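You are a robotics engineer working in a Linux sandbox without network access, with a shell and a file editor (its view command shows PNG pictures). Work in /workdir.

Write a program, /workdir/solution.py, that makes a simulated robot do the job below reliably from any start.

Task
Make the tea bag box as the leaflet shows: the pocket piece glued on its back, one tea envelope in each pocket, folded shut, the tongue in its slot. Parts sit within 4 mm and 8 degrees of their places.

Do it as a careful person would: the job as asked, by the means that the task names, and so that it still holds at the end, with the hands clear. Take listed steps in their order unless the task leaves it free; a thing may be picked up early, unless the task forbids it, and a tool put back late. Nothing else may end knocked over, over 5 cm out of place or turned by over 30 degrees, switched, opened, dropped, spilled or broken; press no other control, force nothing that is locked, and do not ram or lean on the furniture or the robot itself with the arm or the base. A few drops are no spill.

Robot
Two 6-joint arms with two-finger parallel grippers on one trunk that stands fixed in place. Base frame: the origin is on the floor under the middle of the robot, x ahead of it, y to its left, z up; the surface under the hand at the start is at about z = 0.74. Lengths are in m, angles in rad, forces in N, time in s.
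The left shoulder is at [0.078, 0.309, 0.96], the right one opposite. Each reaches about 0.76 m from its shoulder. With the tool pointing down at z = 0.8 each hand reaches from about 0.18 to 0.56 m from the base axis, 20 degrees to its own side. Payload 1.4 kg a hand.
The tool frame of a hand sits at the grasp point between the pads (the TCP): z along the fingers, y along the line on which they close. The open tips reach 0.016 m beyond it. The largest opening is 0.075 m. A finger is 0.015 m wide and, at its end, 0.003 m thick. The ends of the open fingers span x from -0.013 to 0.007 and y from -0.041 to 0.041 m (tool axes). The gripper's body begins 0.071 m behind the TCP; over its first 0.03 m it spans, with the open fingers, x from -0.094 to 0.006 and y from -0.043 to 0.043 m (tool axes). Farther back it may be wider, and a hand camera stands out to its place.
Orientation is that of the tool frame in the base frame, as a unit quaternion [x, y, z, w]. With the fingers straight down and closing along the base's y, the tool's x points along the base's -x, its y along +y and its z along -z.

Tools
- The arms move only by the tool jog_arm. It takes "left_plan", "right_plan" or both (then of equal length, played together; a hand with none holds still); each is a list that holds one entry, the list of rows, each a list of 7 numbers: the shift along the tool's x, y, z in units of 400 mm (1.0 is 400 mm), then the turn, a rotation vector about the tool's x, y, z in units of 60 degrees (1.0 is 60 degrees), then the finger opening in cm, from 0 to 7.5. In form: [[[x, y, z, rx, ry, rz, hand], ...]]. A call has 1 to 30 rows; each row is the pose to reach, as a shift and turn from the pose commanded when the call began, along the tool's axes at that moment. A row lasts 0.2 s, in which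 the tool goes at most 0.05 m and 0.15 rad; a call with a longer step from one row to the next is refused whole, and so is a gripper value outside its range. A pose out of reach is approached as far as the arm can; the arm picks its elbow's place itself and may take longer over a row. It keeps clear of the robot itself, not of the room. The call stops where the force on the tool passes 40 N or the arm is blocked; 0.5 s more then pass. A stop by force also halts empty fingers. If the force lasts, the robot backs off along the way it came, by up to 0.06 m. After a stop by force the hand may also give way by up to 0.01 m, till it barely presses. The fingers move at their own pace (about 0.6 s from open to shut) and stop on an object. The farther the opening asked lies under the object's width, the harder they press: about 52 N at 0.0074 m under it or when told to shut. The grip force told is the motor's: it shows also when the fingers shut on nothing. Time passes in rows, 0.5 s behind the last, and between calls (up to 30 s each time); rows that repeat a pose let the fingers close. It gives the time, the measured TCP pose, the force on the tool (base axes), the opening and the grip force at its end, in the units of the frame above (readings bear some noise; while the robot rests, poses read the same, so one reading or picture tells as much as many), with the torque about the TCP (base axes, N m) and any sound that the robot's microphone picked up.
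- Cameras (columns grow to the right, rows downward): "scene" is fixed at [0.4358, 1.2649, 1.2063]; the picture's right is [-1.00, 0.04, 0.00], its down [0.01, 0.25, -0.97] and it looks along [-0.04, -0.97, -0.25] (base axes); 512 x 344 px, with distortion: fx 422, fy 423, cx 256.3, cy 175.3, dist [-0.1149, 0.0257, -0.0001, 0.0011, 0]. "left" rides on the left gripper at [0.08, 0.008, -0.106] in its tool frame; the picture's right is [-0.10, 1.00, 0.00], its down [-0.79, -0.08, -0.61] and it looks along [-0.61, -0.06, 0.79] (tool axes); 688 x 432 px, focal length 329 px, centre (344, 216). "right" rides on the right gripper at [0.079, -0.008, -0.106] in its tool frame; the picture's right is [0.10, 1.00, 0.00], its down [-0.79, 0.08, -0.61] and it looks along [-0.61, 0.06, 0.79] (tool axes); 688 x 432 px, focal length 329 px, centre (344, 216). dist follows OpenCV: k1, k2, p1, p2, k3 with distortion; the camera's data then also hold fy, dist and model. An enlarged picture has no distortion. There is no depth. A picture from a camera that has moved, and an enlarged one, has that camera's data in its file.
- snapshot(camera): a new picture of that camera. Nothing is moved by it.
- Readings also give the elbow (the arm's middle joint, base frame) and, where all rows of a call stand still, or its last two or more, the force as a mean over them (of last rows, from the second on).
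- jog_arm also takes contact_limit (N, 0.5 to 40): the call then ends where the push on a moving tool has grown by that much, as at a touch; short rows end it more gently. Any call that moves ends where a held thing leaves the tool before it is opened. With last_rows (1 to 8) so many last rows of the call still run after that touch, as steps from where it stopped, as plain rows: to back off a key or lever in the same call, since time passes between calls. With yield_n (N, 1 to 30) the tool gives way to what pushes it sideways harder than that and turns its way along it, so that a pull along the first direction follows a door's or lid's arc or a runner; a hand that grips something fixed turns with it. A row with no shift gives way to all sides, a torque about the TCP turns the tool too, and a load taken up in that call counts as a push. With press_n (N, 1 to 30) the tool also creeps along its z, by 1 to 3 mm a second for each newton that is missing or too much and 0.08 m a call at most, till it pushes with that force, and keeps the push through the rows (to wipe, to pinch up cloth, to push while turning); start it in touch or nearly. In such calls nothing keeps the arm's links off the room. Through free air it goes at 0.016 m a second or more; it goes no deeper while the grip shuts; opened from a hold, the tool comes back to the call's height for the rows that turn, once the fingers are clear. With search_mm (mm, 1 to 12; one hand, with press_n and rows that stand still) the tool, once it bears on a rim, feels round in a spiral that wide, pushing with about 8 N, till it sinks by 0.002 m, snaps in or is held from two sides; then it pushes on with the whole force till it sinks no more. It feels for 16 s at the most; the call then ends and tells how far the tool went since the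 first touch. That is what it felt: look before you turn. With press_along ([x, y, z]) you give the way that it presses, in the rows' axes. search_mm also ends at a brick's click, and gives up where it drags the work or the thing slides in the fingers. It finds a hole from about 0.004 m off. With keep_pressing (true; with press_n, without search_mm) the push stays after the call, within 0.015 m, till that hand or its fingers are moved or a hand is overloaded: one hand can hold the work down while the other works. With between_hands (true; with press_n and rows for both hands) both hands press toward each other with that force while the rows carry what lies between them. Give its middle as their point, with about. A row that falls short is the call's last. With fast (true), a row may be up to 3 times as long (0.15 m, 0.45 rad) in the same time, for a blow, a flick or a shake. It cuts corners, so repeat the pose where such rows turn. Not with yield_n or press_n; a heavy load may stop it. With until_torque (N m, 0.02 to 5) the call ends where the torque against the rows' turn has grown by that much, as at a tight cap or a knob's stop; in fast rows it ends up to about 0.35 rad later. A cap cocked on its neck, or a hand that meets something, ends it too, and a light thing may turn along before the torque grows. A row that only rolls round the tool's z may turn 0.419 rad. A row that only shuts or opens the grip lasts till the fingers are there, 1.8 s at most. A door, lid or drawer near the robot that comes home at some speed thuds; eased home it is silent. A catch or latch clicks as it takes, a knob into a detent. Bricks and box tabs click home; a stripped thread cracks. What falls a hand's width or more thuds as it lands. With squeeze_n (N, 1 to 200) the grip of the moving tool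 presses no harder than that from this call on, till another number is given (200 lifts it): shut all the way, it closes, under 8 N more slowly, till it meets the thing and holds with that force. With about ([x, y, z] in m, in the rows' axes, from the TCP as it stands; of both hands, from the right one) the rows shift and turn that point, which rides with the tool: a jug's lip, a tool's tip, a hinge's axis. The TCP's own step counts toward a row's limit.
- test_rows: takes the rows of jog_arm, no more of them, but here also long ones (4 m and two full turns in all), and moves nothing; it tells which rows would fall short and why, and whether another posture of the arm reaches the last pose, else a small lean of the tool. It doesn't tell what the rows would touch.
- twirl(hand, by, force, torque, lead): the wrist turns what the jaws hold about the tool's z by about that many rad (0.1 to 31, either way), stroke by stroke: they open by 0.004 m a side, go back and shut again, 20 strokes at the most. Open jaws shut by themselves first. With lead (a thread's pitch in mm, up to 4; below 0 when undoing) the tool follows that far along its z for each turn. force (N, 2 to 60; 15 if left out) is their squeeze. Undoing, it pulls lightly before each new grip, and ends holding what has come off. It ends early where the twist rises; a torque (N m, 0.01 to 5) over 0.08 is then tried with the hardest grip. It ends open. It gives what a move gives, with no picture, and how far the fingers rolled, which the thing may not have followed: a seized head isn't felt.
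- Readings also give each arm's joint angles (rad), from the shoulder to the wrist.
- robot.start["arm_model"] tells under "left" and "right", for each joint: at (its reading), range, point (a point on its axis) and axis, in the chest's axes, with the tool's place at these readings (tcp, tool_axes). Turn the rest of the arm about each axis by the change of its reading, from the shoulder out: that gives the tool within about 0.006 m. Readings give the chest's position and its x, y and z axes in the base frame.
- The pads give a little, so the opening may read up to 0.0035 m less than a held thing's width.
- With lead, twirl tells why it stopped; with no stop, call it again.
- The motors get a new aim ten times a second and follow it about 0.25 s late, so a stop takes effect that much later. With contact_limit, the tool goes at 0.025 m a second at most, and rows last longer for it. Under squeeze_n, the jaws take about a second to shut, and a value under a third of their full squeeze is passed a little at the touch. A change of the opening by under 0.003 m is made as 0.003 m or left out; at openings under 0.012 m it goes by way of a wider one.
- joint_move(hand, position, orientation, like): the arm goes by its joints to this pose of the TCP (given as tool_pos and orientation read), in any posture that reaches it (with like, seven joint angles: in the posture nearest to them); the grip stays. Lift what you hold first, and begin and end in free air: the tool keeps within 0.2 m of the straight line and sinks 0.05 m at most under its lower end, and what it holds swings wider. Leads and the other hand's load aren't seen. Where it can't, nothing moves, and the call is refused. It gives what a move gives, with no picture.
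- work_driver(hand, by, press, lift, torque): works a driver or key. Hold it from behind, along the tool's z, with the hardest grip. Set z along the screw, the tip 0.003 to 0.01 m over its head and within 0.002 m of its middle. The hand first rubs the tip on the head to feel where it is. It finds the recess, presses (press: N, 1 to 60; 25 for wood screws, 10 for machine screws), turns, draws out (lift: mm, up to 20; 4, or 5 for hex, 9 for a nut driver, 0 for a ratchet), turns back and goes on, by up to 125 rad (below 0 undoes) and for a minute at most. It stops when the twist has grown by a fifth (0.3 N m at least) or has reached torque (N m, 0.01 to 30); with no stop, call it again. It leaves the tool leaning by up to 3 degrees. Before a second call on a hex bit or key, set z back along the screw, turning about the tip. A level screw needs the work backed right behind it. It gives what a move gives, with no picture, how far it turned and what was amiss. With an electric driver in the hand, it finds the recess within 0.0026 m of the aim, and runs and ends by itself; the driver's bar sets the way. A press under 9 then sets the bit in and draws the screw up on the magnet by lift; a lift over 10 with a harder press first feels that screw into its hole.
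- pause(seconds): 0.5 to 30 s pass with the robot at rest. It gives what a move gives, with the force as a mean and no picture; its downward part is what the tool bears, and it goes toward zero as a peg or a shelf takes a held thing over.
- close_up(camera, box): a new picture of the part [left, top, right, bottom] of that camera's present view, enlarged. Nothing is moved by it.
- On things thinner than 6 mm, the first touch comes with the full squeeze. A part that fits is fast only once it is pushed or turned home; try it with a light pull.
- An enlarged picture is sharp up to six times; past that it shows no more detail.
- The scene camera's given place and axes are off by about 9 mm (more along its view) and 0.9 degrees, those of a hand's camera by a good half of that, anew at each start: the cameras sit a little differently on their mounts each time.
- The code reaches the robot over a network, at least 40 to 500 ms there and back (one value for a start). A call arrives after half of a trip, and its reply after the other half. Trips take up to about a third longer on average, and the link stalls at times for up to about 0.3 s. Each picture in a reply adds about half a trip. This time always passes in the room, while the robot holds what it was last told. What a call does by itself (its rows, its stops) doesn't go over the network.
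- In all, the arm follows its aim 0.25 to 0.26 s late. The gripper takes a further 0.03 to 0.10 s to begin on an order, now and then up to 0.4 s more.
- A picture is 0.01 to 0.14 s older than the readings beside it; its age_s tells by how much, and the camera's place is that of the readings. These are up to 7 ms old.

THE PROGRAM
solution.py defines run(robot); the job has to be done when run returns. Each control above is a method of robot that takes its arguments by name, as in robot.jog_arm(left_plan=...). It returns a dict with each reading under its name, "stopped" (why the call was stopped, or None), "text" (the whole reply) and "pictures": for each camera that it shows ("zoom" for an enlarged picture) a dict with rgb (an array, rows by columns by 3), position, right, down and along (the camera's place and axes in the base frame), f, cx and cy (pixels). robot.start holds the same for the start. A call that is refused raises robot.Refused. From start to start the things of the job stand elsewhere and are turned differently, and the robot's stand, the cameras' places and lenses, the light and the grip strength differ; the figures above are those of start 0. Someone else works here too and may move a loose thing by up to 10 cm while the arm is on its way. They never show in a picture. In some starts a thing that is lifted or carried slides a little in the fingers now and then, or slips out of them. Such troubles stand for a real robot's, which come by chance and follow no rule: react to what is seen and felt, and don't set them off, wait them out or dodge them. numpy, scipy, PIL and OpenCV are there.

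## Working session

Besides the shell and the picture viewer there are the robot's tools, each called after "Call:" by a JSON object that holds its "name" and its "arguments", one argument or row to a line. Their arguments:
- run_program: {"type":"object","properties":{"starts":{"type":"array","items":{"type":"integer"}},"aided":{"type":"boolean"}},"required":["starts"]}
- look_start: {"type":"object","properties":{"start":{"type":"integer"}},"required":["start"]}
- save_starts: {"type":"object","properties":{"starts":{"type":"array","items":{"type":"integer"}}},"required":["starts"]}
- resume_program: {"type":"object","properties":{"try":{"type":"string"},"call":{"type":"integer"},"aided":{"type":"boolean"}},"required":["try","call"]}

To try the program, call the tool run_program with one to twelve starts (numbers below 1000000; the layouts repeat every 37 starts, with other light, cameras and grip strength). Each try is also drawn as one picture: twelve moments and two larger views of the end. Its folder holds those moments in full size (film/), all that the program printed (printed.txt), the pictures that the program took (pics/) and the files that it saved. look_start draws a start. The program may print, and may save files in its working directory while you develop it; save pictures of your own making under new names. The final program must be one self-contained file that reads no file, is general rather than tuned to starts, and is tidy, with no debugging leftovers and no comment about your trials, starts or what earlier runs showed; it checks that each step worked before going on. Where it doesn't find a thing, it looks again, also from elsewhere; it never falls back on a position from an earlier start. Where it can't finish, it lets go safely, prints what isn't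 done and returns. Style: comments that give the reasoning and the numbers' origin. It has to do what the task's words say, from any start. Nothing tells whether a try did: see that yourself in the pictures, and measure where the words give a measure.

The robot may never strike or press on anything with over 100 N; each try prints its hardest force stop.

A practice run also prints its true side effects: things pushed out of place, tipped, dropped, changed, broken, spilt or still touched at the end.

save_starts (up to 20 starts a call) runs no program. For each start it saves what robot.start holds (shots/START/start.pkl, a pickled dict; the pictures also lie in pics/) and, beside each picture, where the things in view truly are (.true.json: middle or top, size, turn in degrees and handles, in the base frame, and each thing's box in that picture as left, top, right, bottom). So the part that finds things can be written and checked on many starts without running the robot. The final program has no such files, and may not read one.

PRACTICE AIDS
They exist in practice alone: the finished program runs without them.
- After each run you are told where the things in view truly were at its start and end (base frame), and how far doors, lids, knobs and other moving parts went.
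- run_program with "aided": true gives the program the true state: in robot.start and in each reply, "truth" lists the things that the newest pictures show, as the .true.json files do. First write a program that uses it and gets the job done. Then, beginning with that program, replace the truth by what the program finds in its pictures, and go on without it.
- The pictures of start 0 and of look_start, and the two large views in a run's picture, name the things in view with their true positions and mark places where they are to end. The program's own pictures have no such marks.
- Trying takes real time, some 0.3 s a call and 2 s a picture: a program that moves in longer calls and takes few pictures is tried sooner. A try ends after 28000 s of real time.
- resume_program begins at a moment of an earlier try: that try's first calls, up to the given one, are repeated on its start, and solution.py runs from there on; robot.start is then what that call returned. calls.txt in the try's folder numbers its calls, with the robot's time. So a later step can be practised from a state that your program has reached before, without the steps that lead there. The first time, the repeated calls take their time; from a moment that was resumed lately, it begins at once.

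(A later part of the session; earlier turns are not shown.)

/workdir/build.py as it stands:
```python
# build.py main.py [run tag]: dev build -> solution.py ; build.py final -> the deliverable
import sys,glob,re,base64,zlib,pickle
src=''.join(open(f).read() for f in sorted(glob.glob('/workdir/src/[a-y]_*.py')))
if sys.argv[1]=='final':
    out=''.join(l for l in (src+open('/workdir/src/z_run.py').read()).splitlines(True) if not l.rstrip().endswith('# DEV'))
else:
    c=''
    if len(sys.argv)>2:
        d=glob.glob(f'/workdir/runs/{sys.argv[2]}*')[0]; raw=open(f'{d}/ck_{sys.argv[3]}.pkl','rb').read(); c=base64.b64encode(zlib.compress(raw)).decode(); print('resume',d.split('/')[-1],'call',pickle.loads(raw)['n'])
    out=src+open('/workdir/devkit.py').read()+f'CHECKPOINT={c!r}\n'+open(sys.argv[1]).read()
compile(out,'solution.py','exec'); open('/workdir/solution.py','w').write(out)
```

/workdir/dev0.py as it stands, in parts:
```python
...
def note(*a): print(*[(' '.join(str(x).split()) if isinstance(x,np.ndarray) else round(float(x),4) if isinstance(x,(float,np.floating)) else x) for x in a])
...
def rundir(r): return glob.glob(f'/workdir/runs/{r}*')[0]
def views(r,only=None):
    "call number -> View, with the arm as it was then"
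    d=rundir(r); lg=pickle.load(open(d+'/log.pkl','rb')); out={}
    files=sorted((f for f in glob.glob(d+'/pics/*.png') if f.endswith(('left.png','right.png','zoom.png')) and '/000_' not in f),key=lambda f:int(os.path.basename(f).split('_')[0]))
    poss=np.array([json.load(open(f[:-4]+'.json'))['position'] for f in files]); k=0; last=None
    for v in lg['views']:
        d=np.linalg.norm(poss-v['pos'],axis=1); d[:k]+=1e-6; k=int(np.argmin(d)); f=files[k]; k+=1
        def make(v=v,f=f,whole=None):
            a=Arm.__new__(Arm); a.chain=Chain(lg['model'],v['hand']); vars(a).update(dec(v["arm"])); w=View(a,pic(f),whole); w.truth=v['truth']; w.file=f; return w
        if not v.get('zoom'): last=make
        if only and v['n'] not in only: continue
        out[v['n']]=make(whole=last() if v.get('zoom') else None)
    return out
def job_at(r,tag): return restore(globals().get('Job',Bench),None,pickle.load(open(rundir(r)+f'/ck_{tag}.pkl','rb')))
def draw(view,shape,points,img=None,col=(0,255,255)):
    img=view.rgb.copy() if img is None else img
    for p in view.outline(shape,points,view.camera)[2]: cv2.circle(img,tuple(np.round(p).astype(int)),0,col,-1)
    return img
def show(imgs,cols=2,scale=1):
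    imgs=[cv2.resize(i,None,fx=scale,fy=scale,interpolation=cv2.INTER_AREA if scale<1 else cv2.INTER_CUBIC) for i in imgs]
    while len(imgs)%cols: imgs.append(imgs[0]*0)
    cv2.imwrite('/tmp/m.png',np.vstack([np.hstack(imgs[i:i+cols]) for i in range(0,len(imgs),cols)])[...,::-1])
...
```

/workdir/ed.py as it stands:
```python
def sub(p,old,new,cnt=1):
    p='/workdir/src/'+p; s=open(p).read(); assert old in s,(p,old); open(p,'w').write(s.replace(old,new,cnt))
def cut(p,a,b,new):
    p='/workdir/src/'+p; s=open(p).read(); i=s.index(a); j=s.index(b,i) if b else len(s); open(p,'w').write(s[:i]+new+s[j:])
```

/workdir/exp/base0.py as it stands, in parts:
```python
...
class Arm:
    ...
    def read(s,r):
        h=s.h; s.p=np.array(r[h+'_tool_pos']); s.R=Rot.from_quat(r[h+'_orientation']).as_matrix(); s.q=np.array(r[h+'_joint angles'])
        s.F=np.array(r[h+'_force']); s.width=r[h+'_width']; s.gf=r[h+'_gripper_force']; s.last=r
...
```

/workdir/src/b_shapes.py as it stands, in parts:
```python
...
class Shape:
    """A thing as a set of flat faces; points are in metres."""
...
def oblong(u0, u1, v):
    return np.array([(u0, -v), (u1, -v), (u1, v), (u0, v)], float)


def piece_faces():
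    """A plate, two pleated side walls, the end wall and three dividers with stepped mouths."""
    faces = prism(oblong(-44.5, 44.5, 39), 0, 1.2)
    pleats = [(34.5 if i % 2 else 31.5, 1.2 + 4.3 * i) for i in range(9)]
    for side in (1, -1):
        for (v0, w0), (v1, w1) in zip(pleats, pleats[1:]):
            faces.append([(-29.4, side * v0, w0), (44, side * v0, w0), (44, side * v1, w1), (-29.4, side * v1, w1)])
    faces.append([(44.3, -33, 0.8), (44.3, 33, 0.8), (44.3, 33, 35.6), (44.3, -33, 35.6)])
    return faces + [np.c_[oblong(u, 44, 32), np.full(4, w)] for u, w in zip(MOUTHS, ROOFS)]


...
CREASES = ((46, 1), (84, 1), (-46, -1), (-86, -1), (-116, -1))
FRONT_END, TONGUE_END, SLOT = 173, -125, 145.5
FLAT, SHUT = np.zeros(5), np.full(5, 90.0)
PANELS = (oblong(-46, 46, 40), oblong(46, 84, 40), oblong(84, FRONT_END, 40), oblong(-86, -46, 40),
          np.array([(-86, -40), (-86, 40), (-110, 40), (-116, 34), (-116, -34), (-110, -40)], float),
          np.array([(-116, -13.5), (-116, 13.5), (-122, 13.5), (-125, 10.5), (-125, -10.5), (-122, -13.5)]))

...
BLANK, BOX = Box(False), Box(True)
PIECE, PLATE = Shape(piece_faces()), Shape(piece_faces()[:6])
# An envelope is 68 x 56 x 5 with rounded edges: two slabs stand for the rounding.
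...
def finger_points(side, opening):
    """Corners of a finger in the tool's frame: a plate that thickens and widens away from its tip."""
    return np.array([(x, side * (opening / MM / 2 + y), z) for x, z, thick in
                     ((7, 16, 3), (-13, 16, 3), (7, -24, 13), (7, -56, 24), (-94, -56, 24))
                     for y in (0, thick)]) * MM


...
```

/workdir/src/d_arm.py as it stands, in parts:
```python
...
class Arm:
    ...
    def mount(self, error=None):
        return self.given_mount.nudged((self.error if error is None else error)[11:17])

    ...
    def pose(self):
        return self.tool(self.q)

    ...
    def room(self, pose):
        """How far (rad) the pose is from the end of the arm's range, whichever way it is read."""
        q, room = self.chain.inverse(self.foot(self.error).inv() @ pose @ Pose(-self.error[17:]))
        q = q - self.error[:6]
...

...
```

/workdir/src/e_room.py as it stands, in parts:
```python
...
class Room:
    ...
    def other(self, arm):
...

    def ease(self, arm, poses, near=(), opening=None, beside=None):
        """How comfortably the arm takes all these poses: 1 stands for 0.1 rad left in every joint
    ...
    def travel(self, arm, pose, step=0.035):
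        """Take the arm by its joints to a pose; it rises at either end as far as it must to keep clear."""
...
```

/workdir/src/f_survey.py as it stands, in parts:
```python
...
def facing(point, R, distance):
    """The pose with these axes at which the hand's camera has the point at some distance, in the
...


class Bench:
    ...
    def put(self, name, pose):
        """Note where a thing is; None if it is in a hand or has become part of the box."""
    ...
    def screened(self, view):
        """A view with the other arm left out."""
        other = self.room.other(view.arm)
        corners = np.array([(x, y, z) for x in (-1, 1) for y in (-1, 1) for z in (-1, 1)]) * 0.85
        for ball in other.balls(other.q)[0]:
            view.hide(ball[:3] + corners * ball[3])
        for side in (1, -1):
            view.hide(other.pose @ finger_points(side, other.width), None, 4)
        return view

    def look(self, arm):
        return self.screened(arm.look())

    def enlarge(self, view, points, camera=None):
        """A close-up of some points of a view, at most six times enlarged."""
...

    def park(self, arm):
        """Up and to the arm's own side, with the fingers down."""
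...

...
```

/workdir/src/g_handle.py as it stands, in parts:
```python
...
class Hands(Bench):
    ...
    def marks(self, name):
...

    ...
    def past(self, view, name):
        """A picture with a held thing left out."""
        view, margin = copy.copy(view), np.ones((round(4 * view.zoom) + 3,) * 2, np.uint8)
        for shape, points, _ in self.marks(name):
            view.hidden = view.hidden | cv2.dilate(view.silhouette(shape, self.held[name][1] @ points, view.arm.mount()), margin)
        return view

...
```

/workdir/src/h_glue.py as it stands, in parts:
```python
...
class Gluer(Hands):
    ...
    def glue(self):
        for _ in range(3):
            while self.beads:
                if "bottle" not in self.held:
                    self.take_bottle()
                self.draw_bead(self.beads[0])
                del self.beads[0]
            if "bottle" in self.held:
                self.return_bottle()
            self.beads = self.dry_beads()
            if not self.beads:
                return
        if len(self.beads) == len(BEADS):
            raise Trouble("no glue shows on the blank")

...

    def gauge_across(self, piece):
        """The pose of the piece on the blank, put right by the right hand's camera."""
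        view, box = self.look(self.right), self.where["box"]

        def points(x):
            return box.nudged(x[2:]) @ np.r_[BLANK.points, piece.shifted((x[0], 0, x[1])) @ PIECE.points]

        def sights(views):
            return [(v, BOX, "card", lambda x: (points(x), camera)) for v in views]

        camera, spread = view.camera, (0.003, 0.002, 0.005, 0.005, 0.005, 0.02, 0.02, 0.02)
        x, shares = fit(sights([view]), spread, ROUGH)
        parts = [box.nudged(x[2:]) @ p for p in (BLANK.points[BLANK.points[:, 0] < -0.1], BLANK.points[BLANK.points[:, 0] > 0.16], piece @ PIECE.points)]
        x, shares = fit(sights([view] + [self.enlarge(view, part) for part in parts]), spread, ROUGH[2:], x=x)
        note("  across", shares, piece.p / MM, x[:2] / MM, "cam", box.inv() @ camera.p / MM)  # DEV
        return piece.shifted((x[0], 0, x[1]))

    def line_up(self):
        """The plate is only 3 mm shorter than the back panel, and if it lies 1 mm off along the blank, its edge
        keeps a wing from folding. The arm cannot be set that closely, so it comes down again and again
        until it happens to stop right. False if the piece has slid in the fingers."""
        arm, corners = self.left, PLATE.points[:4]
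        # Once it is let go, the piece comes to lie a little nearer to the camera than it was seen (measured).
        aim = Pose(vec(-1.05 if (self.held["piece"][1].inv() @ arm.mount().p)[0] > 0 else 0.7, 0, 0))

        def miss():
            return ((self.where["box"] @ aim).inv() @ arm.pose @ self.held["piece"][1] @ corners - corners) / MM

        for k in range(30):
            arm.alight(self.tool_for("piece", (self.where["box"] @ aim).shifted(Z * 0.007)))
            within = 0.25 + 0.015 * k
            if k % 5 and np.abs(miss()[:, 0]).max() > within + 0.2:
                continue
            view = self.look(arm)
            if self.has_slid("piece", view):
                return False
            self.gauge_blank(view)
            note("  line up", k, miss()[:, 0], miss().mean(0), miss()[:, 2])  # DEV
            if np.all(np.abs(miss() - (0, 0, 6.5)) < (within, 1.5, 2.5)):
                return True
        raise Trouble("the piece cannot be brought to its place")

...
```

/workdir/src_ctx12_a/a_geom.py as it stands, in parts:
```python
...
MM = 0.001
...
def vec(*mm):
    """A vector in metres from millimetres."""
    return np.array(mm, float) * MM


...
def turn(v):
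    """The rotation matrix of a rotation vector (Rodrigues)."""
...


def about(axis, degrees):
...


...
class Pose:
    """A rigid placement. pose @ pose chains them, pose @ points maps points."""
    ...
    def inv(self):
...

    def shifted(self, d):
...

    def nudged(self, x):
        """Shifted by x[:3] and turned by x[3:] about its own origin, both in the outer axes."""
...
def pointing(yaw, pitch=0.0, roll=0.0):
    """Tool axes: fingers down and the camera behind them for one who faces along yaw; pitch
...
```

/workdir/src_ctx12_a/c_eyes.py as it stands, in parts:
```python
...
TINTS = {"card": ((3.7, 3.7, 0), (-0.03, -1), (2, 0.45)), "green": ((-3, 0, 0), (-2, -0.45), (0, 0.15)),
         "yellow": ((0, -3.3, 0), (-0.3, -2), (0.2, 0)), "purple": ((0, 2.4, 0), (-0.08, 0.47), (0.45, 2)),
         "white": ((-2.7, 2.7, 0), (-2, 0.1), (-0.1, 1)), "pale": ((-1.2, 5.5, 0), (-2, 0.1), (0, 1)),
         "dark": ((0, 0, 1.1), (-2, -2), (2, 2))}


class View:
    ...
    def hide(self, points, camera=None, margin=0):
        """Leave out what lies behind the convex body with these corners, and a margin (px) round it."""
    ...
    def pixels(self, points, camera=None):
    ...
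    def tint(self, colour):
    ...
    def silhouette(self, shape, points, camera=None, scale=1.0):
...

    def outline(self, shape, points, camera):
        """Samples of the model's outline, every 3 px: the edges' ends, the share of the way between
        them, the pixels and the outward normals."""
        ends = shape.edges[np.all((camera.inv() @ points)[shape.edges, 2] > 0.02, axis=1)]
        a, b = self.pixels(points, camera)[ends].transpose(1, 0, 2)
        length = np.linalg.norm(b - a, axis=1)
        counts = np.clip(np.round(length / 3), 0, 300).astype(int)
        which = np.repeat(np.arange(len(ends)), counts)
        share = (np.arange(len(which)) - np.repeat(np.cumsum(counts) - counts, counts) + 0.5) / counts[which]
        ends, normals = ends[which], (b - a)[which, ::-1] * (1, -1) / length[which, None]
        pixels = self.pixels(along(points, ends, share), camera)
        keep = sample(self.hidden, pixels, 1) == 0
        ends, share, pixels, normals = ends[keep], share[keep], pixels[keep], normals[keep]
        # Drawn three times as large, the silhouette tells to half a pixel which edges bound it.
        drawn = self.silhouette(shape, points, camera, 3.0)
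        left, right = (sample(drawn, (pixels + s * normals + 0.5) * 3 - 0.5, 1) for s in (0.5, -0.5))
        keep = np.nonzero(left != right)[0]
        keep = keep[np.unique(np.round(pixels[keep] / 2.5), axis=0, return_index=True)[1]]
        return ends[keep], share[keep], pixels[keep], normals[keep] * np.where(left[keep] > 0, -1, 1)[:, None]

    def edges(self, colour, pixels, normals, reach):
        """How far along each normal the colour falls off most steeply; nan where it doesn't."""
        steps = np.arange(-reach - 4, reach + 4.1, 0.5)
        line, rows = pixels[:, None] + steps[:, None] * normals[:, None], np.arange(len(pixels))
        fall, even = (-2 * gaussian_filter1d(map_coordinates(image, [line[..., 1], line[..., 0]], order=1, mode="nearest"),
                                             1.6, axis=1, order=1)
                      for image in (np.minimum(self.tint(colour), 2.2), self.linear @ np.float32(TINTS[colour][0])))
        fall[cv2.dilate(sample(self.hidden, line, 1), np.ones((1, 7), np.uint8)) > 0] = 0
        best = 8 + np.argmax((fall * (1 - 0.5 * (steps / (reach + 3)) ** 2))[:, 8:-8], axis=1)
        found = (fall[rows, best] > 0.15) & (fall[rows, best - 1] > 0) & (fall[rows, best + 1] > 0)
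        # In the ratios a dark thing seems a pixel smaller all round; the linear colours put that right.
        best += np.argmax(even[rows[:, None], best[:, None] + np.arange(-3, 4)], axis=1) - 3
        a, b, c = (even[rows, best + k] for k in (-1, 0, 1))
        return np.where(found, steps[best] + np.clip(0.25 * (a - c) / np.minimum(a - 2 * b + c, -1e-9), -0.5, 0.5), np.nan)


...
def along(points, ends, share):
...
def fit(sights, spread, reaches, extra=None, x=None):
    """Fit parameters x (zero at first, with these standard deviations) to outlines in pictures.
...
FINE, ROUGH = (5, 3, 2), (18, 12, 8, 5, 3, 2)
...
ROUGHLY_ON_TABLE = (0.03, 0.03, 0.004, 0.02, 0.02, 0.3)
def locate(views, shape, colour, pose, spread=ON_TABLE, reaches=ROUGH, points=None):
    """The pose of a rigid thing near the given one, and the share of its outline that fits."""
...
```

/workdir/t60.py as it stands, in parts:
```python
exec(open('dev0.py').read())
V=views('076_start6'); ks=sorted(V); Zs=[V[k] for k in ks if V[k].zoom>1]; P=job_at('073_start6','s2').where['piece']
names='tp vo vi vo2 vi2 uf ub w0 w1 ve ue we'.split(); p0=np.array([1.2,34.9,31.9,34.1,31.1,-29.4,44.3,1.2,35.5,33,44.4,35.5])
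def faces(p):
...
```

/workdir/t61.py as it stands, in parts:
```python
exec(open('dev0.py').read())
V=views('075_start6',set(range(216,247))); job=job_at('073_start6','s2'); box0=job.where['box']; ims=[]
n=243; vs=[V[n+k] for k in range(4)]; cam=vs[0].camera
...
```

View /tmp/m.png

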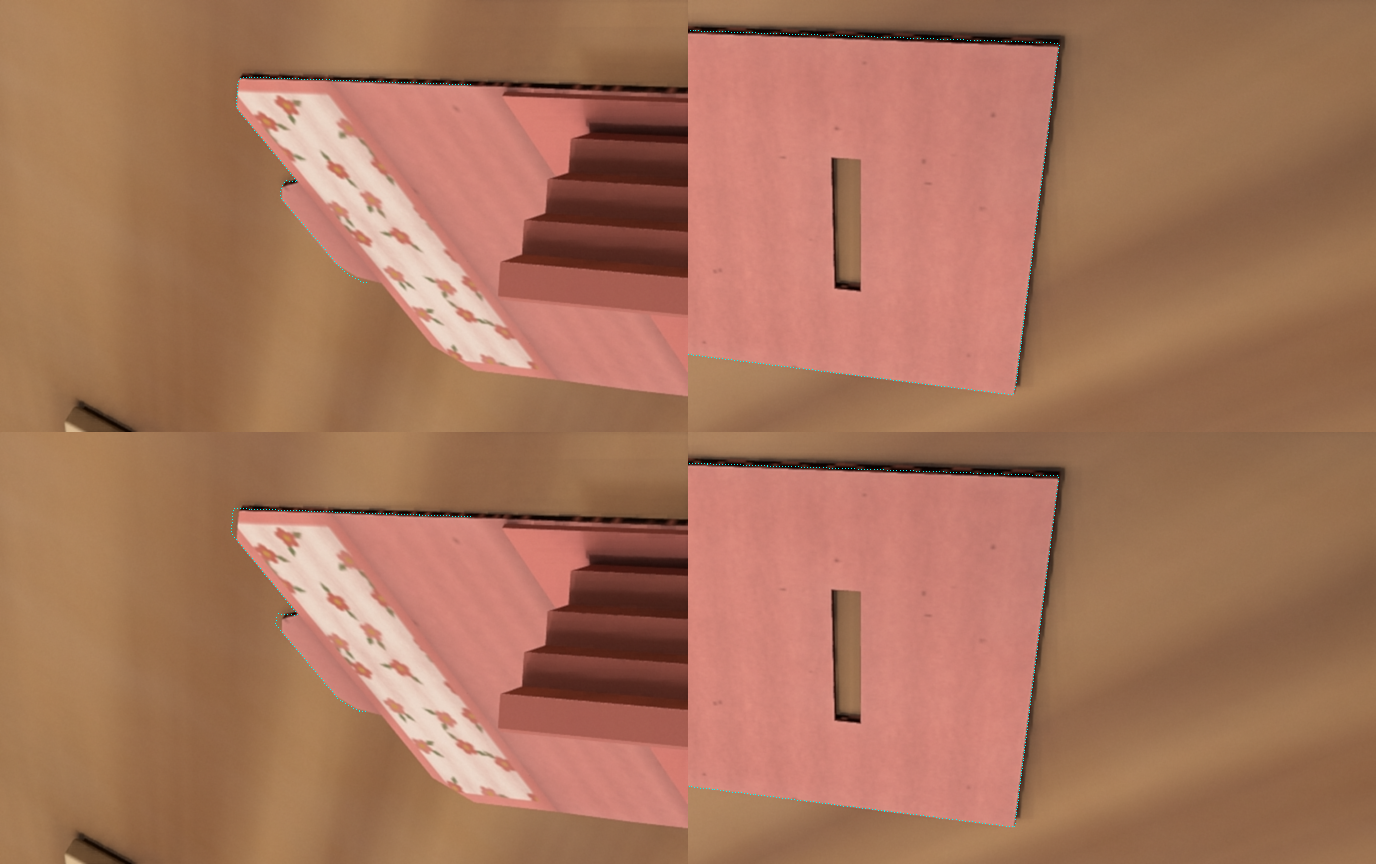

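```bash
cd /workdir; python3 - <<'E'
exec(open('/workdir/ed.py').read())
cut('b_shapes.py','    pleats = [(34.5','    return faces + [np.c_[oblong(u, 44, 32)','''    for ridge, groove in ((34.7, 31.6), (34.25, 30.85)):        # the walls' outside and inside
        pleats = [(ridge if i % 2 else groove, 1 + 4.35 * i) for i in range(9)]
        for side in (1, -1):
            for (v0, w0), (v1, w1) in zip(pleats, pleats[1:]):
                faces.append([(-29.9, side * v0, w0), (44.25, side * v0, w0), (44.25, side * v1, w1), (-29.9, side * v1, w1)])
    faces.append([(44.3, -32.8, 1), (44.3, 32.8, 1), (44.3, 32.8, 35.8), (44.3, -32.8, 35.8)])
''')
sub('b_shapes.py','''PIECE, PLATE =''','''FACE = Shape([np.c_[panel, np.zeros(len(panel))] for panel in PANELS])     # the flat blank without its cut edges
PIECE, PLATE =''')
sub('c_eyes.py','''         "dark": ((0, 0, 1.1), (-2, -2), (2, 2))}
''','''         "dark": ((0, 0, 1.1), (-2, -2), (2, 2))}
TINTS["face"] = TINTS["card"]       # but its edges are sought where it darkens: the card's cut edges are nearly black
''')
sub('c_eyes.py','''        fall, even = (-2 * gaussian_filter1d(map_coordinates(image, [line[..., 1], line[..., 0]], order=1, mode="nearest"),
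                                             1.6, axis=1, order=1)
                      for image in (np.minimum(self.tint(colour), 2.2), self.linear @ np.float32(TINTS[colour][0])))
''','''        linear = self.linear @ np.float32(TINTS[colour][0]) * np.exp(self.wood[2])
        fall, even = (-2 * gaussian_filter1d(map_coordinates(image, [line[..., 1], line[..., 0]], order=1, mode="nearest"),
                                             1.6, axis=1, order=1)
                      for image in (linear if colour == "face" else np.minimum(self.tint(colour), 2.2), linear))
''')
sub('c_eyes.py','''    def outline(self, shape, points, camera):''','''    def without(self, shape, points, camera=None):
        """The same view with a thing left out, and 2 px round it."""
        view, margin = copy.copy(self), np.ones((round(4 * self.zoom) + 3,) * 2, np.uint8)
        view.hidden = self.hidden | cv2.dilate(self.silhouette(shape, points, camera), margin)
        return view

    def outline(self, shape, points, camera):''')
cut('g_handle.py','''        view, margin = copy.copy(view)''','''        return view

    def look_past''','''        for shape, points, _ in self.marks(name):
            view = view.without(shape, self.held[name][1] @ points, view.arm.mount())
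''')
sub('f_survey.py','''        for side in (1, -1):
            view.hide(other.pose @ finger_points(side, other.width), None, 4)
''','''        near = np.sign((other.pose.inv() @ view.camera.p)[1])
        for side in (near,) if len(other.load) else (1, -1):      # the far finger is behind what the hand holds
            view.hide(other.pose @ finger_points(side, other.width), None, 4)
''')
cut('h_glue.py','    def gauge_across(self, piece):','    def line_up(self):','''    def gauge_across(self, piece):
        """The piece's pose on the blank, with its place along the blank and its height put right by the right
        hand's camera, which has both in one picture."""
        view, box = self.look(self.right), self.where["box"]
        box = locate([view.without(PIECE, box @ piece @ PIECE.points)], FACE, "face", box, [0.005] * 3 + [0.02] * 3)[0]
        ends = [self.enlarge(view, box @ FACE.points[part]) for part in (FACE.points[:, 0] < -0.1, FACE.points[:, 0] > 0.16)]
        close = self.enlarge(view, box @ piece @ PIECE.points)
        box, flat = locate([v.without(PIECE, box @ piece @ PIECE.points) for v in (view, close, *ends)], FACE, "face", box, [0.003] * 3 + [0.02] * 3, ROUGH[2:])
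        close, camera = close.without(BLANK, box @ BLANK.points), close.camera
        x, share = fit([(close, PIECE, "card", lambda x: (box @ piece.shifted((x[0], 0, x[1])) @ PIECE.points, camera))], (0.003, 0.002), ROUGH)
        note("  across", flat, share, piece.p / MM, x / MM, "cam", box.inv() @ camera.p / MM)  # DEV
        return piece.shifted((x[0], 0, x[1]))

''')
E
cat > t58.py <<'E'
exec(open('dev0.py').read())
V=views('075_start6',set(range(216,247))); job=job_at('073_start6','s2'); box0=job.where['box']; ims=[]
L=[e for e in pickle.load(open(rundir('075_start6')+'/log.pkl','rb'))['log']]; job.left.load=np.zeros((1,3))
for n,piece in((218,Pose(vec(3.4,-.25,6.8),turn(np.radians([-.5,.7,.1])))),(229,Pose(vec(-.6,.95,9.8),turn(np.radians([0,.3,.4])))),(235,Pose(vec(-1.8,.95,0),about(Z,.4))),(243,Pose(vec(-1.8,.95,0),about(Z,.4)))):
    vs=[V[n+k] for k in range(4)]; job.left.note([e for e in L if e[0]==n-1][0][3])
    for v in vs: job.screened(v)
    view=vs[0]; box=locate([view.without(PIECE, box0 @ piece @ PIECE.points)], FACE, "face", box0, [0.005] * 3 + [0.02] * 3)[0]; b1=box
    W=[v.without(PIECE, box @ piece @ PIECE.points) for v in vs]
    box,flat=locate(W, FACE, "face", box, [0.003] * 3 + [0.02] * 3, ROUGH[2:]); cam=view.camera
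    print(n,'blank',box0.inv()@b1,box0.inv()@box,[round(np.nanmean(np.abs(v.edges('face',*v.outline(FACE,box@FACE.points,cam)[2:],3))),2) for v in W])
    close=vs[3].without(BLANK,box@BLANK.points)
    for sp in((.003,1e-6,.002,1e-6,1e-6,1e-6),(.003,.002,.002,.02,.02,.02),(.003,1e-6,.002,1e-6,.03,.02)):
        x,sh=fit([(close,PIECE,'card',lambda x:(box@piece.nudged(x)@PIECE.points,cam))],sp,ROUGH); print('   ',piece.nudged(x),sh)
        if sp[1]==.002 and n in(229,243):
            img=close.rgb.copy(); img[close.hidden>0]//=2
            ims.append(cv2.resize(draw(close,PIECE,box@piece.nudged(x)@PIECE.points,img)[200:432,230:600],None,fx=1.86,fy=1.86,interpolation=cv2.INTER_NEAREST))
show(ims,2)
E
python3 t58.py
```

```text
218 blank ([ 1.8  2.  -1.4] mm, [ 0.6  0.4 -0.1] deg) ([ 1.7  1.2 -2. ] mm, [ 0.6  0.4 -0. ] deg) [np.float64(0.21), np.float64(0.54), np.float64(0.12), np.float64(0.37)]
    ([ 1.9 -0.3  7.2] mm, [-0.5  0.7  0.1] deg) [0.77]
    ([ 1.9 -0.7  6.8] mm, [-0.8  0.6 -1.1] deg) [0.87]
    ([ 2.2 -0.3  7. ] mm, [-0.5  0.4 -1.1] deg) [0.86]
229 blank ([ 1.9  2.7 -1.1] mm, [ 0.7  0.4 -0.1] deg) ([ 1.7  1.4 -2. ] mm, [ 0.7  0.4 -0.1] deg) [np.float64(0.23), np.float64(0.53), np.float64(0.12), np.float64(0.4)]
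    ([-2.1  0.9 10.2] mm, [-0.   0.3  0.4] deg) [0.79]
    ([-2.   0.5  9.7] mm, [-0.2  0.1 -0.7] deg) [0.9]
    ([-1.8  0.9 10. ] mm, [ 0.   0.1 -0.8] deg) [0.88]
235 blank ([ 1.9  2.6 -1.2] mm, [ 0.6  0.3 -0.1] deg) ([ 1.7  1.6 -1.9] mm, [ 0.7  0.3 -0.1] deg) [np.float64(0.24), np.float64(0.48), np.float64(0.16), np.float64(0.63)]
    ([-1.1  1.   0.1] mm, [-0.  -0.   0.4] deg) [0.93]
    ([-1.5  0.1 -0.5] mm, [-0.5  0.1  0.2] deg) [0.93]
    ([-1.1  0.9  0.1] mm, [0.  0.  0.3] deg) [0.93]
243 blank ([ 1.6  2.1 -1.4] mm, [ 0.4  0.5 -0.2] deg) ([ 1.5  1.4 -2. ] mm, [ 0.6  0.4 -0.1] deg) [np.float64(0.28), np.float64(0.44), np.float64(0.15), np.float64(0.53)]
    ([-1.2  1.   0.2] mm, [-0.  -0.   0.4] deg) [0.98]
    ([-1.6  0.2 -0.2] mm, [-0.   0.1  0.1] deg) [0.97]
    ([-1.1  0.9  0.2] mm, [0.  0.  0.3] deg) [0.97]
```

```bash
cd /workdir; cat > m32.py <<'E'
def main(job):
    for a in job.arms.values(): a.note(job.robot.start); a.command=a.q; a.trim=np.zeros(6); a.goal=a.pose; a.opening=7.5
    B=job.where['box']; job.glued=True; job.put('piece',None); job.put('box',B); c=B@vec(20,0,10)
    for arm in (job.left,job.right):
        job.park(job.room.other(arm))
        for az in range(-180,180,30):
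            for pitches in ((-10,0),(30,20,38)):
                poses=[facing(c,pointing(B.yaw+az,p,r),d) for p in pitches for d in(.28,.32) for r in (0,20,-20)]
                poses=[p for p in poses if job.room.ease(arm,[p])>1]
                if not poses or (arm is job.right and az%60): continue
                try: job.room.travel(arm,poses[0])
                except Trouble: continue
                v=job.look(arm); b,s=locate([v],BOX,'card',B,ROUGHLY_ON_TABLE)
                for part in (FACE.points[FACE.points[:,0]<-.1],FACE.points[FACE.points[:,0]>.16],PIECE.points): job.enlarge(v,b@part)
                note('shot',az,pitches[0],s)
E
python3 build.py m32.py 073_start6 s2
```

```text
resume 073_start6 call 184
```

Call:
{"name": "resume_program", "arguments": {
  "try": "075_start6",
  "call": 62
}}

```text
start 6: the program ran to its end; ended at 193 s after 114 calls; force stops 0; side effects: none; picture: runs/077_start6/film.png
truly, at the start (base frame, m): tea bag box middle [0.51, 0.035, 0.741], turned -47.0 degrees; pleated pocket piece middle [0.454, 0.349, 0.792], turned -91.0 degrees; tea envelope middle [0.565, -0.205, 0.782], turned -85.0 degrees; tea envelope middle [0.385, -0.22, 0.782], turned -85.0 degrees; tea envelope middle [0.475, -0.212, 0.782], turned -85.0 degrees; tea bag box bottom middle [0.463, -0.009, 0.741], turned to 0.0 degrees (shut 90.0, open 0.0); tea bag box front middle [0.417, -0.053, 0.741], turned to 0.0 degrees (shut 90.0, open 0.0); tea bag box top middle [0.558, 0.081, 0.741], turned to 0.0 degrees (shut 90.0, open 0.0); tea bag box flap middle [0.583, 0.105, 0.741], turned to 0.0 degrees (shut 90.0, open 0.0); tea bag box tongue middle [0.598, 0.118, 0.741], turned to 0.0 degrees (shut 90.0, open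 0.0); glue board middle [0.512, 0.348, 0.765], turned -91.0 degrees; craft glue middle [0.597, 0.346, 0.814], turned -91.0 degrees; sachet board middle [0.475, -0.212, 0.753], turned -85.0 degrees
truly, at the end (base frame, m): tea bag box middle [0.51, 0.035, 0.741], turned -47.0 degrees; pleated pocket piece middle [0.454, 0.349, 0.792], turned -91.0 degrees; tea envelope middle [0.565, -0.205, 0.782], turned -85.0 degrees; tea envelope middle [0.385, -0.22, 0.782], turned -85.0 degrees; tea envelope middle [0.475, -0.212, 0.782], turned -85.0 degrees; tea bag box bottom middle [0.463, -0.009, 0.741], turned to 0.0 degrees (shut 90.0, open 0.0); tea bag box front middle [0.417, -0.053, 0.741], turned to 0.0 degrees (shut 90.0, open 0.0); tea bag box top middle [0.558, 0.081, 0.741], turned to 0.0 degrees (shut 90.0, open 0.0); tea bag box flap middle [0.583, 0.105, 0.741], turned to 0.0 degrees (shut 90.0, open 0.0); tea bag box tongue middle [0.598, 0.118, 0.741], turned to 0.0 degrees (shut 90.0, open 0.0); sachet board middle [0.475, -0.212, 0.753], turned -85.0 degrees; glue board middle [0.512, 0.348, 0.765], turned -91.0 degrees; craft glue middle [0.597, 0.346, 0.814], turned -91.0 degrees; leaflet middle [0.834, -0.044, 0.873], turned -82.0 degrees
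truly, parts that move: tea bag box bottom turns from 90 (shut) to 0 (open) degrees: 0 at the start, 0 to 0 on the way, 0 at the end; tea bag box front turns from 90 (shut) to 0 (open) degrees: 0 at the start, 0 to 0 on the way, 0 at the end; tea bag box top turns from 90 (shut) to 0 (open) degrees: 0 at the start, 0 to 0 on the way, 0 at the end; tea bag box flap turns from 90 (shut) to 0 (open) degrees: 0 at the start, 0 to 0 on the way, 0 at the end; tea bag box tongue turns from 90 (shut) to 0 (open) degrees: 0 at the start, 0 to 0 on the way, 0 at the end
```

```bash
cd /workdir; ./o 077 100 | tr '\n' ';'; sed -n '1,3p;$p' runs/075_start6/calls.txt | cut -c1-100; tail -2 runs/077_start6/calls.txt | cut -c1-100
```

```text
/workdir/runs/077_start6;#192 t110 shot -180 -10 0.8054;#198 t113 shot -180 30 0.7849;#204 t117 shot -150 -10 0.9302;#212 t128 shot 0 -10 0.7743;#219 t132 shot 30 -10 0.7963;#226 t137 shot 30 30 0.773;#232 t142 shot 60 -10 0.7866;#238 t145 shot 60 30 0.7908;#245 t150 shot 90 30 0.8365;#251 t153 shot 120 30 0.8401;#258 t158 shot 150 -10 0.7376;#264 t162 shot 150 30 0.8119;#271 t170 shot -180 30 0.7727;#278 t176 shot -120 -10 0.9966;#284 t180 shot -120 30 0.8322;#291 t187 shot 120 -10 0.9927;#298 t192 shot 120 30 0.8129;#298 t192 end cpu 4.9938;1 0.8 s jog_arm
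2 1.6 s jog_arm
3 2.6 s jog_arm
252 317.6 s close_up
175 192.7 s close_up
176 192.9 s close_up
```

Call:
{"name": "resume_program", "arguments": {
  "try": "075_start6",
  "call": 246
}}

```text
start 6: the program ran to its end; ended at 399 s after 113 calls; force stops 0; side effects: none; picture: runs/078_start6/film.png
truly, at the start (base frame, m): tea bag box middle [0.51, 0.035, 0.741], turned -47.0 degrees; pleated pocket piece middle [0.454, 0.349, 0.792], turned -91.0 degrees; tea envelope middle [0.565, -0.205, 0.782], turned -85.0 degrees; tea envelope middle [0.385, -0.22, 0.782], turned -85.0 degrees; tea envelope middle [0.475, -0.212, 0.782], turned -85.0 degrees; tea bag box bottom middle [0.463, -0.009, 0.741], turned to 0.0 degrees (shut 90.0, open 0.0); tea bag box front middle [0.417, -0.053, 0.741], turned to 0.0 degrees (shut 90.0, open 0.0); tea bag box top middle [0.558, 0.081, 0.741], turned to 0.0 degrees (shut 90.0, open 0.0); tea bag box flap middle [0.583, 0.105, 0.741], turned to 0.0 degrees (shut 90.0, open 0.0); tea bag box tongue middle [0.598, 0.118, 0.741], turned to 0.0 degrees (shut 90.0, open 0.0); glue board middle [0.512, 0.348, 0.765], turned -91.0 degrees; craft glue middle [0.597, 0.346, 0.814], turned -91.0 degrees; sachet board middle [0.475, -0.212, 0.753], turned -85.0 degrees
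truly, at the end (base frame, m): tea bag box middle [0.51, 0.035, 0.741], turned -47.0 degrees; pleated pocket piece middle [0.512, 0.036, 0.759], turned -47.0 degrees; tea envelope middle [0.565, -0.205, 0.782], turned -85.0 degrees; tea envelope middle [0.385, -0.22, 0.782], turned -85.0 degrees; tea envelope middle [0.475, -0.212, 0.782], turned -85.0 degrees; tea bag box bottom middle [0.463, -0.009, 0.741], turned to 0.1 degrees (shut 90.0, open 0.0); tea bag box front middle [0.417, -0.053, 0.741], turned to 0.1 degrees (shut 90.0, open 0.0); tea bag box top middle [0.558, 0.081, 0.741], turned to 0.0 degrees (shut 90.0, open 0.0); tea bag box flap middle [0.583, 0.105, 0.741], turned to 0.0 degrees (shut 90.0, open 0.0); tea bag box tongue middle [0.598, 0.118, 0.741], turned to 0.0 degrees (shut 90.0, open 0.0); sachet board middle [0.475, -0.212, 0.753], turned -85.0 degrees; glue board middle [0.512, 0.348, 0.765], turned -91.0 degrees; craft glue middle [0.597, 0.346, 0.814], turned -91.0 degrees; leaflet middle [0.834, -0.044, 0.873], turned -82.0 degrees
truly, parts that move: tea bag box bottom turns from 90 (shut) to 0 (open) degrees: 0 at the start, 0 to 0.1 on the way, 0.1 at the end; tea bag box front turns from 90 (shut) to 0 (open) degrees: 0 at the start, 0 to 0.1 on the way, 0.1 at the end; tea bag box top turns from 90 (shut) to 0 (open) degrees: 0 at the start, 0 to 0 on the way, 0 at the end; tea bag box flap turns from 90 (shut) to 0 (open) degrees: 0 at the start, 0 to 0 on the way, 0 at the end; tea bag box tongue turns from 90 (shut) to 0 (open) degrees: 0 at the start, 0 to 0 on the way, 0 at the end
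```

```bash
cd /workdir; cat > t62.py <<'E'
exec(open('dev0.py').read())
V=views(sys.argv[1]); ks=sorted(V); B0=job_at('073_start6','s2').where['box']; piece=len(sys.argv)>2
names='front flap cham chv tong tv tc tcv'.split(); p0=np.array([173,-116,-110,34,-125,13.5,-122,10.5])
def shape(p):
    fr,fl,ch,chv,to,tv,tc,tcv=p
    P=[oblong(-86,fr,40),np.array([(-86,-40),(-86,40),(ch,40),(fl,chv),(fl,-chv),(ch,-40)],float),np.array([(fl,-tv),(fl,tv),(tc,tv),(to,tcv),(to,-tcv),(tc,-tv)])]
    return Shape([np.c_[q,np.zeros(len(q))] for q in P])
S=shape(p0); B=np.array([shape(p0+d).points-S.points for d in np.eye(len(p0))])
G=[]
for k in ks:
    if V[k].zoom==1:
        vs=[V[k+i] for i in range(4)]; b=locate(vs[:1],BOX if piece else BLANK,'card',B0,ROUGHLY_ON_TABLE)[0]
        if piece: vs=[v.without(PIECE,b@Pose(vec(-2,1,0))@PIECE.points) for v in vs]
        b,s=locate(vs[1:],S,'face',b,(.005,)*3+(.03,)*3); G.append([vs[1:],b])
n=len(p0)+1; x=np.zeros(n)
for it in range(4):
    H=np.eye(n); g=-x; H[0,0]=1e6; res=[]
    for E in G:
        vs,b=E; pts=S.points+np.tensordot(x[:-1],B,1); Js=[]; rs=[]
        for z in vs:
            cam=z.camera; ends,share,px,nr=z.outline(S,b@pts,cam)
            if not len(ends): continue
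            off=z.edges('face',px,nr,3)-x[-1]; ok=np.isfinite(off); ends,share,px,nr,off=ends[ok],share[ok],px[ok],nr[ok],off[ok]
            def f(dx,dp): return np.sum((z.pixels(along(b.nudged(dp)@(pts+np.tensordot(dx[:-1],B,1)),ends,share),cam)-px)*nr,1)+dx[-1]
            Js.append(np.array([f(d*.01,np.zeros(6))/.01 for d in np.eye(n)]+[f(np.zeros(n),d*1e-5)/1e-5 for d in np.eye(6)]).T); rs.append(off)
        J=np.concatenate(Js); off=np.concatenate(rs); w=1/np.sqrt(1+(off/.5)**2); J=J*w[:,None]; r=off*w; Q=np.linalg.qr(J[:,n:])[0]; A=J[:,:n]-Q@(Q.T@J[:,:n]); H+=A.T@A; g+=A.T@r
        res.append(np.abs(off).mean()); E.append((J,r))
    dx=np.linalg.solve(H,g); x+=dx
    for E in G: J,r=E.pop(); E[1]=E[1].nudged(np.linalg.lstsq(J[:,n:],r-J[:,:n]@dx,rcond=None)[0])
    print(dict(zip(names,np.round(p0+x[:-1],2).tolist())),'bias px',round(x[-1],2),round(np.mean(res),3))
print(np.array(res)); pts=S.points+np.tensordot(x[:-1],B,1)
show([draw(G[i][0][0],S,G[i][1]@pts) for i in(0,4)],2)
E
python3 t62.py 077_start6;  python3 t62.py 078_start6 p | tail -2
```

```text
{'front': 173.0, 'flap': -116.31, 'cham': -109.57, 'chv': 33.28, 'tong': -125.33, 'tv': 13.45, 'tc': -121.58, 'tcv': 9.54} bias px 0.17 0.249
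{'front': 173.0, 'flap': -116.39, 'cham': -109.52, 'chv': 33.16, 'tong': -125.42, 'tv': 13.43, 'tc': -121.52, 'tcv': 9.23} bias px 0.21 0.173
{'front': 173.0, 'flap': -116.41, 'cham': -109.5, 'chv': 33.12, 'tong': -125.44, 'tv': 13.41, 'tc': -121.52, 'tcv': 9.15} bias px 0.21 0.157
{'front': 173.0, 'flap': -116.42, 'cham': -109.49, 'chv': 33.1, 'tong': -125.45, 'tv': 13.4, 'tc': -121.52, 'tcv': 9.12} bias px 0.22 0.154
[0.19 0.18 0.13 0.07 0.08 0.1  0.13 0.2  0.23 0.2  0.16 0.15 0.16 0.1  0.2  0.1  0.2 ]
{'front': 173.0, 'flap': -116.47, 'cham': -109.56, 'chv': 33.14, 'tong': -125.51, 'tv': 13.41, 'tc': -121.51, 'tcv': 9.2} bias px 0.18 0.209
[0.23 0.22 0.17 0.07 0.08 0.11 0.17 0.29 0.35 0.33 0.26 0.23 0.18 0.15 0.28 0.13 0.31]
```

```bash
cd /workdir; python3 - <<'E'
import json,glob,numpy as np,pickle
acc={}; sz={}
def add(T):
    d={t['name']:t for t in T}
    if 'tea bag box' not in d: return
    c=np.array(d['tea bag box']['centre'][:2]); a=np.radians(d['tea bag box']['yaw']-90); u=np.array([np.cos(a),np.sin(a)])
    for k in('bottom','front','top','flap','tongue'):
        t=d.get('tea bag box '+k)
        if t and t.get('now',0)==0 and abs(t['centre'][2]-.741)<.0011 and d['tea bag box'].get('tilt',0)==0: acc.setdefault(k,{})[tuple(c)]=(np.array(t['centre'][:2])-c)@u*1000; sz[k]=t.get('size')
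for f in glob.glob('shots/*/pics/*.true.json'):
    T=json.load(open(f)); add(T['things'] if isinstance(T,dict) else T)
for k,v in acc.items(): x=np.array(list(v.values())); print(k,len(x),x.mean().round(2),(x.std()/len(x)**.5).round(2),sz[k])
E
```

```text
bottom 18 65.02 0.11 None
front 19 128.48 0.09 None
top 18 -66.05 0.08 None
flap 18 -100.71 0.09 None
tongue 17 -120.08 0.11 None
```

```bash
cd /workdir; python3 - <<'E'
import pickle,json,glob
lg=pickle.load(open('runs/075_start6/log.pkl','rb'))['log']
for n,name,kw,r in lg:
    if n in(243,246,251,252):
        T=r.get('truth'); print(n,name,kw,str(T)[:900] if n==246 else '')
print(glob.glob('runs/078_start6/pics/*')[:6]); print(open(glob.glob('shots/6/pics/*left.true.json')[0]).read()[:500])
E
```

```text
243 snapshot {'camera': 'right'} 
246 close_up {'camera': 'right', 'box': [245, 70, 403, 169]} [{'name': 'tea bag box', 'centre': [0.51, 0.035, 0.741], 'size': [0.08, 0.092, 0.002], 'yaw': -47.0, 'tilt': 0, 'foot_top_z': [0.74, 0.741]}, {'name': 'pleated pocket piece', 'centre': [0.512, 0.036, 0.759], 'size': [0.078, 0.089, 0.036], 'yaw': -47.0, 'tilt': 0, 'foot_top_z': [0.741, 0.777]}, {'name': 'tea envelope', 'centre': [0.565, -0.205, 0.782], 'size': [0.056, 0.068, 0.005], 'yaw': -85.0, 'tilt': 90, 'foot_top_z': [0.748, 0.816]}, {'name': 'tea envelope', 'centre': [0.385, -0.22, 0.782], 'size': [0.056, 0.068, 0.005], 'yaw': -85.0, 'tilt': 90, 'foot_top_z': [0.748, 0.816]}, {'name': 'tea envelope', 'centre': [0.475, -0.212, 0.782], 'size': [0.056, 0.068, 0.005], 'yaw': -85.0, 'tilt': 90, 'foot_top_z': [0.748, 0.816]}, {'name': 'sachet board', 'centre': [0.475, -0.212, 0.753], 'size': [0.12, 0.3, 0.026], 'yaw': -85.0, 'tilt': 0, 'foot_top_z': [0.74, 0.766]}, {'name': 'tea bag box f
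251 snapshot {'camera': 'left'} 
252 close_up {'camera': 'left', 'box': [188, 18, 467, 194]} 
['runs/078_start6/pics/366_zoom.png', 'runs/078_start6/pics/316_zoom.json', 'runs/078_start6/pics/393_zoom.json', 'runs/078_start6/pics/337_zoom.png', 'runs/078_start6/pics/371_zoom.json', 'runs/078_start6/pics/350_zoom.json']
{"time_s": 0.0, "things": [{"name": "tea bag box", "centre": [0.51, 0.035, 0.741], "size": [0.08, 0.092, 0.002], "yaw": -47.0, "tilt": 0, "foot_top_z": [0.74, 0.741], "box": [255, 209, 331, 279]}, {"name": "pleated pocket piece", "centre": [0.454, 0.349, 0.792], "size": [0.078, 0.089, 0.036], "yaw": -91.0, "tilt": 90, "foot_top_z": [0.748, 0.837], "box": [512, 188, 635, 273]}, {"name": "tea envelope", "centre": [0.565, -0.205, 0.782], "size": [0.056, 0.068, 0.005], "yaw": -85.0, "tilt": 90, "foo
```

```bash
cd /workdir; cat > t63.py <<'E'
src=open('t62.py').read().split("print(np.array(res))")[0].replace('range(4):\n    H','range(3):\n    H'); import sys; sys.argv=['','077_start6']; exec(src)
def rect(z,b,us,vs):
    U,W=np.meshgrid(us,vs); px=z.pixels(b@(np.stack([U,W,0*U],-1).reshape(-1,3)*MM))
    return np.stack([map_coordinates(z.rgb[...,c].astype(float),[px[:,1],px[:,0]],order=1,cval=np.nan) for c in range(3)],-1).reshape(*U.shape,3)
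rows=[]
for k,us in((0,np.arange(-128,-76,.04)),(2,np.arange(-60,-35,.04)),(2,np.arange(35,60,.04)),(1,np.arange(137,150,.04))):
    A=np.nanmean([rect(vs[k],b,us,np.arange(-12,12,.1)) for vs,b in G if abs((b.inv()@vs[0].camera.p)[2])>.2],0)
    g=gaussian_filter1d(A[...,1].mean(0),3,order=1); pk=[i for i in range(5,len(g)-5) if abs(g[i])==np.abs(g[max(0,i-20):i+20]).max() and abs(g[i])>.03]
    print([(round(us[i],2),round(g[i],2)) for i in pk]); rows.append(np.nan_to_num(A))
I=np.hstack(rows); I=np.vstack([I,np.clip((I-cv2.GaussianBlur(I,(0,0),25))*14+128,0,255)]); show([I.astype(np.uint8)],1,.48)
E
python3 t63.py 2>&1 | tail -4 | sed 's/np.float64//g'
```

```text
[((-127.76), (0.04)), ((-125.44), (0.85)), ((-123.48), (0.07)), ((-122.2), (-0.05)), ((-119.08), (-0.08)), ((-116.32), (0.33)), ((-113.48), (2.21)), ((-111.44), (-0.63)), ((-110.0), (0.95)), ((-105.12), (0.34)), ((-101.52), (-0.93)), ((-100.08), (-0.38)), ((-97.12), (0.92)), ((-92.4), (-0.45)), ((-89.44), (-1.61)), ((-86.4), (-0.23)), ((-85.2), (0.12)), ((-84.08), (0.13)), ((-81.12), (0.05)), ((-78.8), (0.05)), ((-77.32), (0.05))]
[((-59.24), (-0.06)), ((-55.36), (0.04)), ((-54.16), (0.05)), ((-51.16), (-0.15)), ((-48.0), (-0.07)), ((-46.48), (0.22)), ((-41.32), (0.16)), ((-38.52), (-0.09))]
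[((36.2), (0.04)), ((40.08), (-0.11)), ((44.24), (-0.08)), ((46.52), (0.08)), ((49.68), (0.05)), ((51.2), (0.21)), ((53.4), (0.05)), ((57.76), (-0.08)), ((59.72), (0.03))]
[((138.44), (-0.06)), ((140.0), (-0.04)), ((143.32), (-1.56)), ((147.68), (4.3)), ((149.56), (0.03))]
```

```bash
cd /workdir; python3 - <<'E'
exec(open('/workdir/ed.py').read())
sub('b_shapes.py','FRONT_END, TONGUE_END, SLOT = 173, -125, 145.5','FRONT_END, TONGUE_END, SLOT = 173.5, -125, 146')
sub('b_shapes.py','(-110, 40), (-116, 34), (-116, -34), (-110, -40)','(-109, 40), (-116, 33), (-116, -33), (-109, -40)')
sub('b_shapes.py','[(-116, -13.5), (-116, 13.5), (-122, 13.5), (-125, 10.5), (-125, -10.5), (-122, -13.5)]','[(-116, -13.4), (-116, 13.4), (-121, 13.4), (-125, 9.2), (-125, -9.2), (-121, -13.4)]')
E
cat > t64.py <<'E'
exec(open('dev0.py').read())
V=views('078_start6'); B0=job_at('073_start6','s2').where['box']; piece=Pose(vec(-1.5,.5,0)); S=[]
for k in sorted(V):
    if V[k].zoom==1:
        vs=[V[k+i] for i in range(4)]; b=locate(vs[:1],BOX,'card',B0,ROUGHLY_ON_TABLE)[0]
        b,s=locate([v.without(PIECE,b@piece@PIECE.points) for v in vs],FACE,'face',b,(.005,)*3+(.03,)*3); cam=vs[0].camera
        S.append((vs[3].without(BLANK,b@BLANK.points),PIECE,'card',lambda x,b=b,cam=cam:(b@piece.nudged(x)@PIECE.points,cam),b.inv()@cam.p/MM))
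x,sh=fit([s[:4] for s in S],(.003,.003,.003,.02,.02,.02),ROUGH[2:]); print(piece.nudged(x),x[:3]/MM+piece.p/MM,sh); P=piece.nudged(x)
for s in S:
    y,sh=fit([s[:4]],(.003,1e-6,.002,1e-6,1e-6,1e-6),ROUGH[2:],x=None) if 0 else fit([(s[0],PIECE,'card',lambda y:s[3](x+y))],(.003,1e-6,.002,1e-6,1e-6,1e-6),ROUGH[2:])
    print(s[4].round(),(y[[0,2]]/MM).round(2),sh)
E
python3 t64.py; python3 t58.py | sed 's/np.float64//g'
```

```text
([-1.4  0.3 -0.1] mm, [-0.2  0.2  0.1] deg) [-1.37  0.27 -0.11] [0.96 0.96 0.96 0.92 0.9  0.94 0.98 0.9  0.97 0.99 0.95 0.93 0.   0.   0.99 0.   0.98]
[ 85. -99. 264.] [-0.2  -0.11] [0.97]
[ 233. -101.  161.] [0.21 0.  ] [0.97]
[126. -53. 259.] [-0.21 -0.1 ] [0.97]
[-35. -75. 270.] [ 0.22 -0.08] [0.96]
[ 11. -94. 269.] [ 0.43 -0.39] [0.97]
[-173.  -98.  184.] [-0.13 -0.01] [0.95]
[  37. -125.  255.] [-0.07  0.31] [0.97]
[ -97. -182.  181.] [-0.31  0.04] [0.94]
[  10. -217.  180.] [-0.03 -0.01] [0.97]
[ 120. -194.  181.] [-0.02 -0.01] [0.99]
[  62. -135.  248.] [-0.03  0.19] [0.93]
[ 207. -120.  179.] [0.29 0.03] [0.95]
[179.   4. 186.] [0. 0.] [0.]
[123.   9. 260.] [0. 0.] [0.]
[123. 185. 179.] [-0.    0.01] [0.99]
[128.  -6. 258.] [0. 0.] [0.]
[ 135. -181.  176.] [0.19 0.04] [0.99]
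218 blank ([ 1.3  1.6 -1.8] mm, [ 0.5  0.4 -0.1] deg) ([ 1.1  0.8 -2.4] mm, [ 0.5  0.4 -0. ] deg) [(0.22), (0.32), (0.13), (0.37)]
    ([ 2.2 -0.3  7.3] mm, [-0.5  0.7  0.1] deg) [0.77]
    ([ 2.2 -0.7  6.9] mm, [-0.7  0.6 -1. ] deg) [0.89]
    ([ 2.5 -0.3  7.1] mm, [-0.5  0.5 -1. ] deg) [0.88]
229 blank ([ 1.4  2.3 -1.4] mm, [ 0.6  0.4 -0.1] deg) ([ 1.2  1.  -2.4] mm, [ 0.6  0.4 -0.1] deg) [(0.25), (0.32), (0.13), (0.38)]
    ([-1.7  0.9 10.3] mm, [-0.   0.3  0.4] deg) [0.8]
    ([-1.7  0.5  9.8] mm, [-0.1  0.1 -0.6] deg) [0.91]
    ([-1.5  0.9 10.1] mm, [ 0.   0.1 -0.7] deg) [0.91]
235 blank ([ 1.3  2.2 -1.6] mm, [ 0.5  0.3 -0.1] deg) ([ 1.2  1.2 -2.3] mm, [ 0.6  0.3 -0.1] deg) [(0.25), (0.39), (0.16), (0.67)]
    ([-0.8  1.   0.2] mm, [-0.  -0.   0.4] deg) [0.91]
    ([-1.1  0.2 -0.4] mm, [-0.4  0.2  0.1] deg) [0.94]
    ([-0.8  0.9  0.1] mm, [0.  0.1 0.2] deg) [0.93]
243 blank ([ 1.1  1.8 -1.7] mm, [ 0.4  0.5 -0.2] deg) ([ 1.   0.9 -2.4] mm, [ 0.5  0.4 -0.1] deg) [(0.29), (0.31), (0.17), (0.53)]
    ([-0.9  1.   0.3] mm, [-0.  -0.   0.4] deg) [0.99]
    ([-1.2  0.2 -0.1] mm, [-0.1  0.2 -0.1] deg) [0.97]
    ([-0.8  0.9  0.3] mm, [0.  0.1 0.1] deg) [0.97]
```

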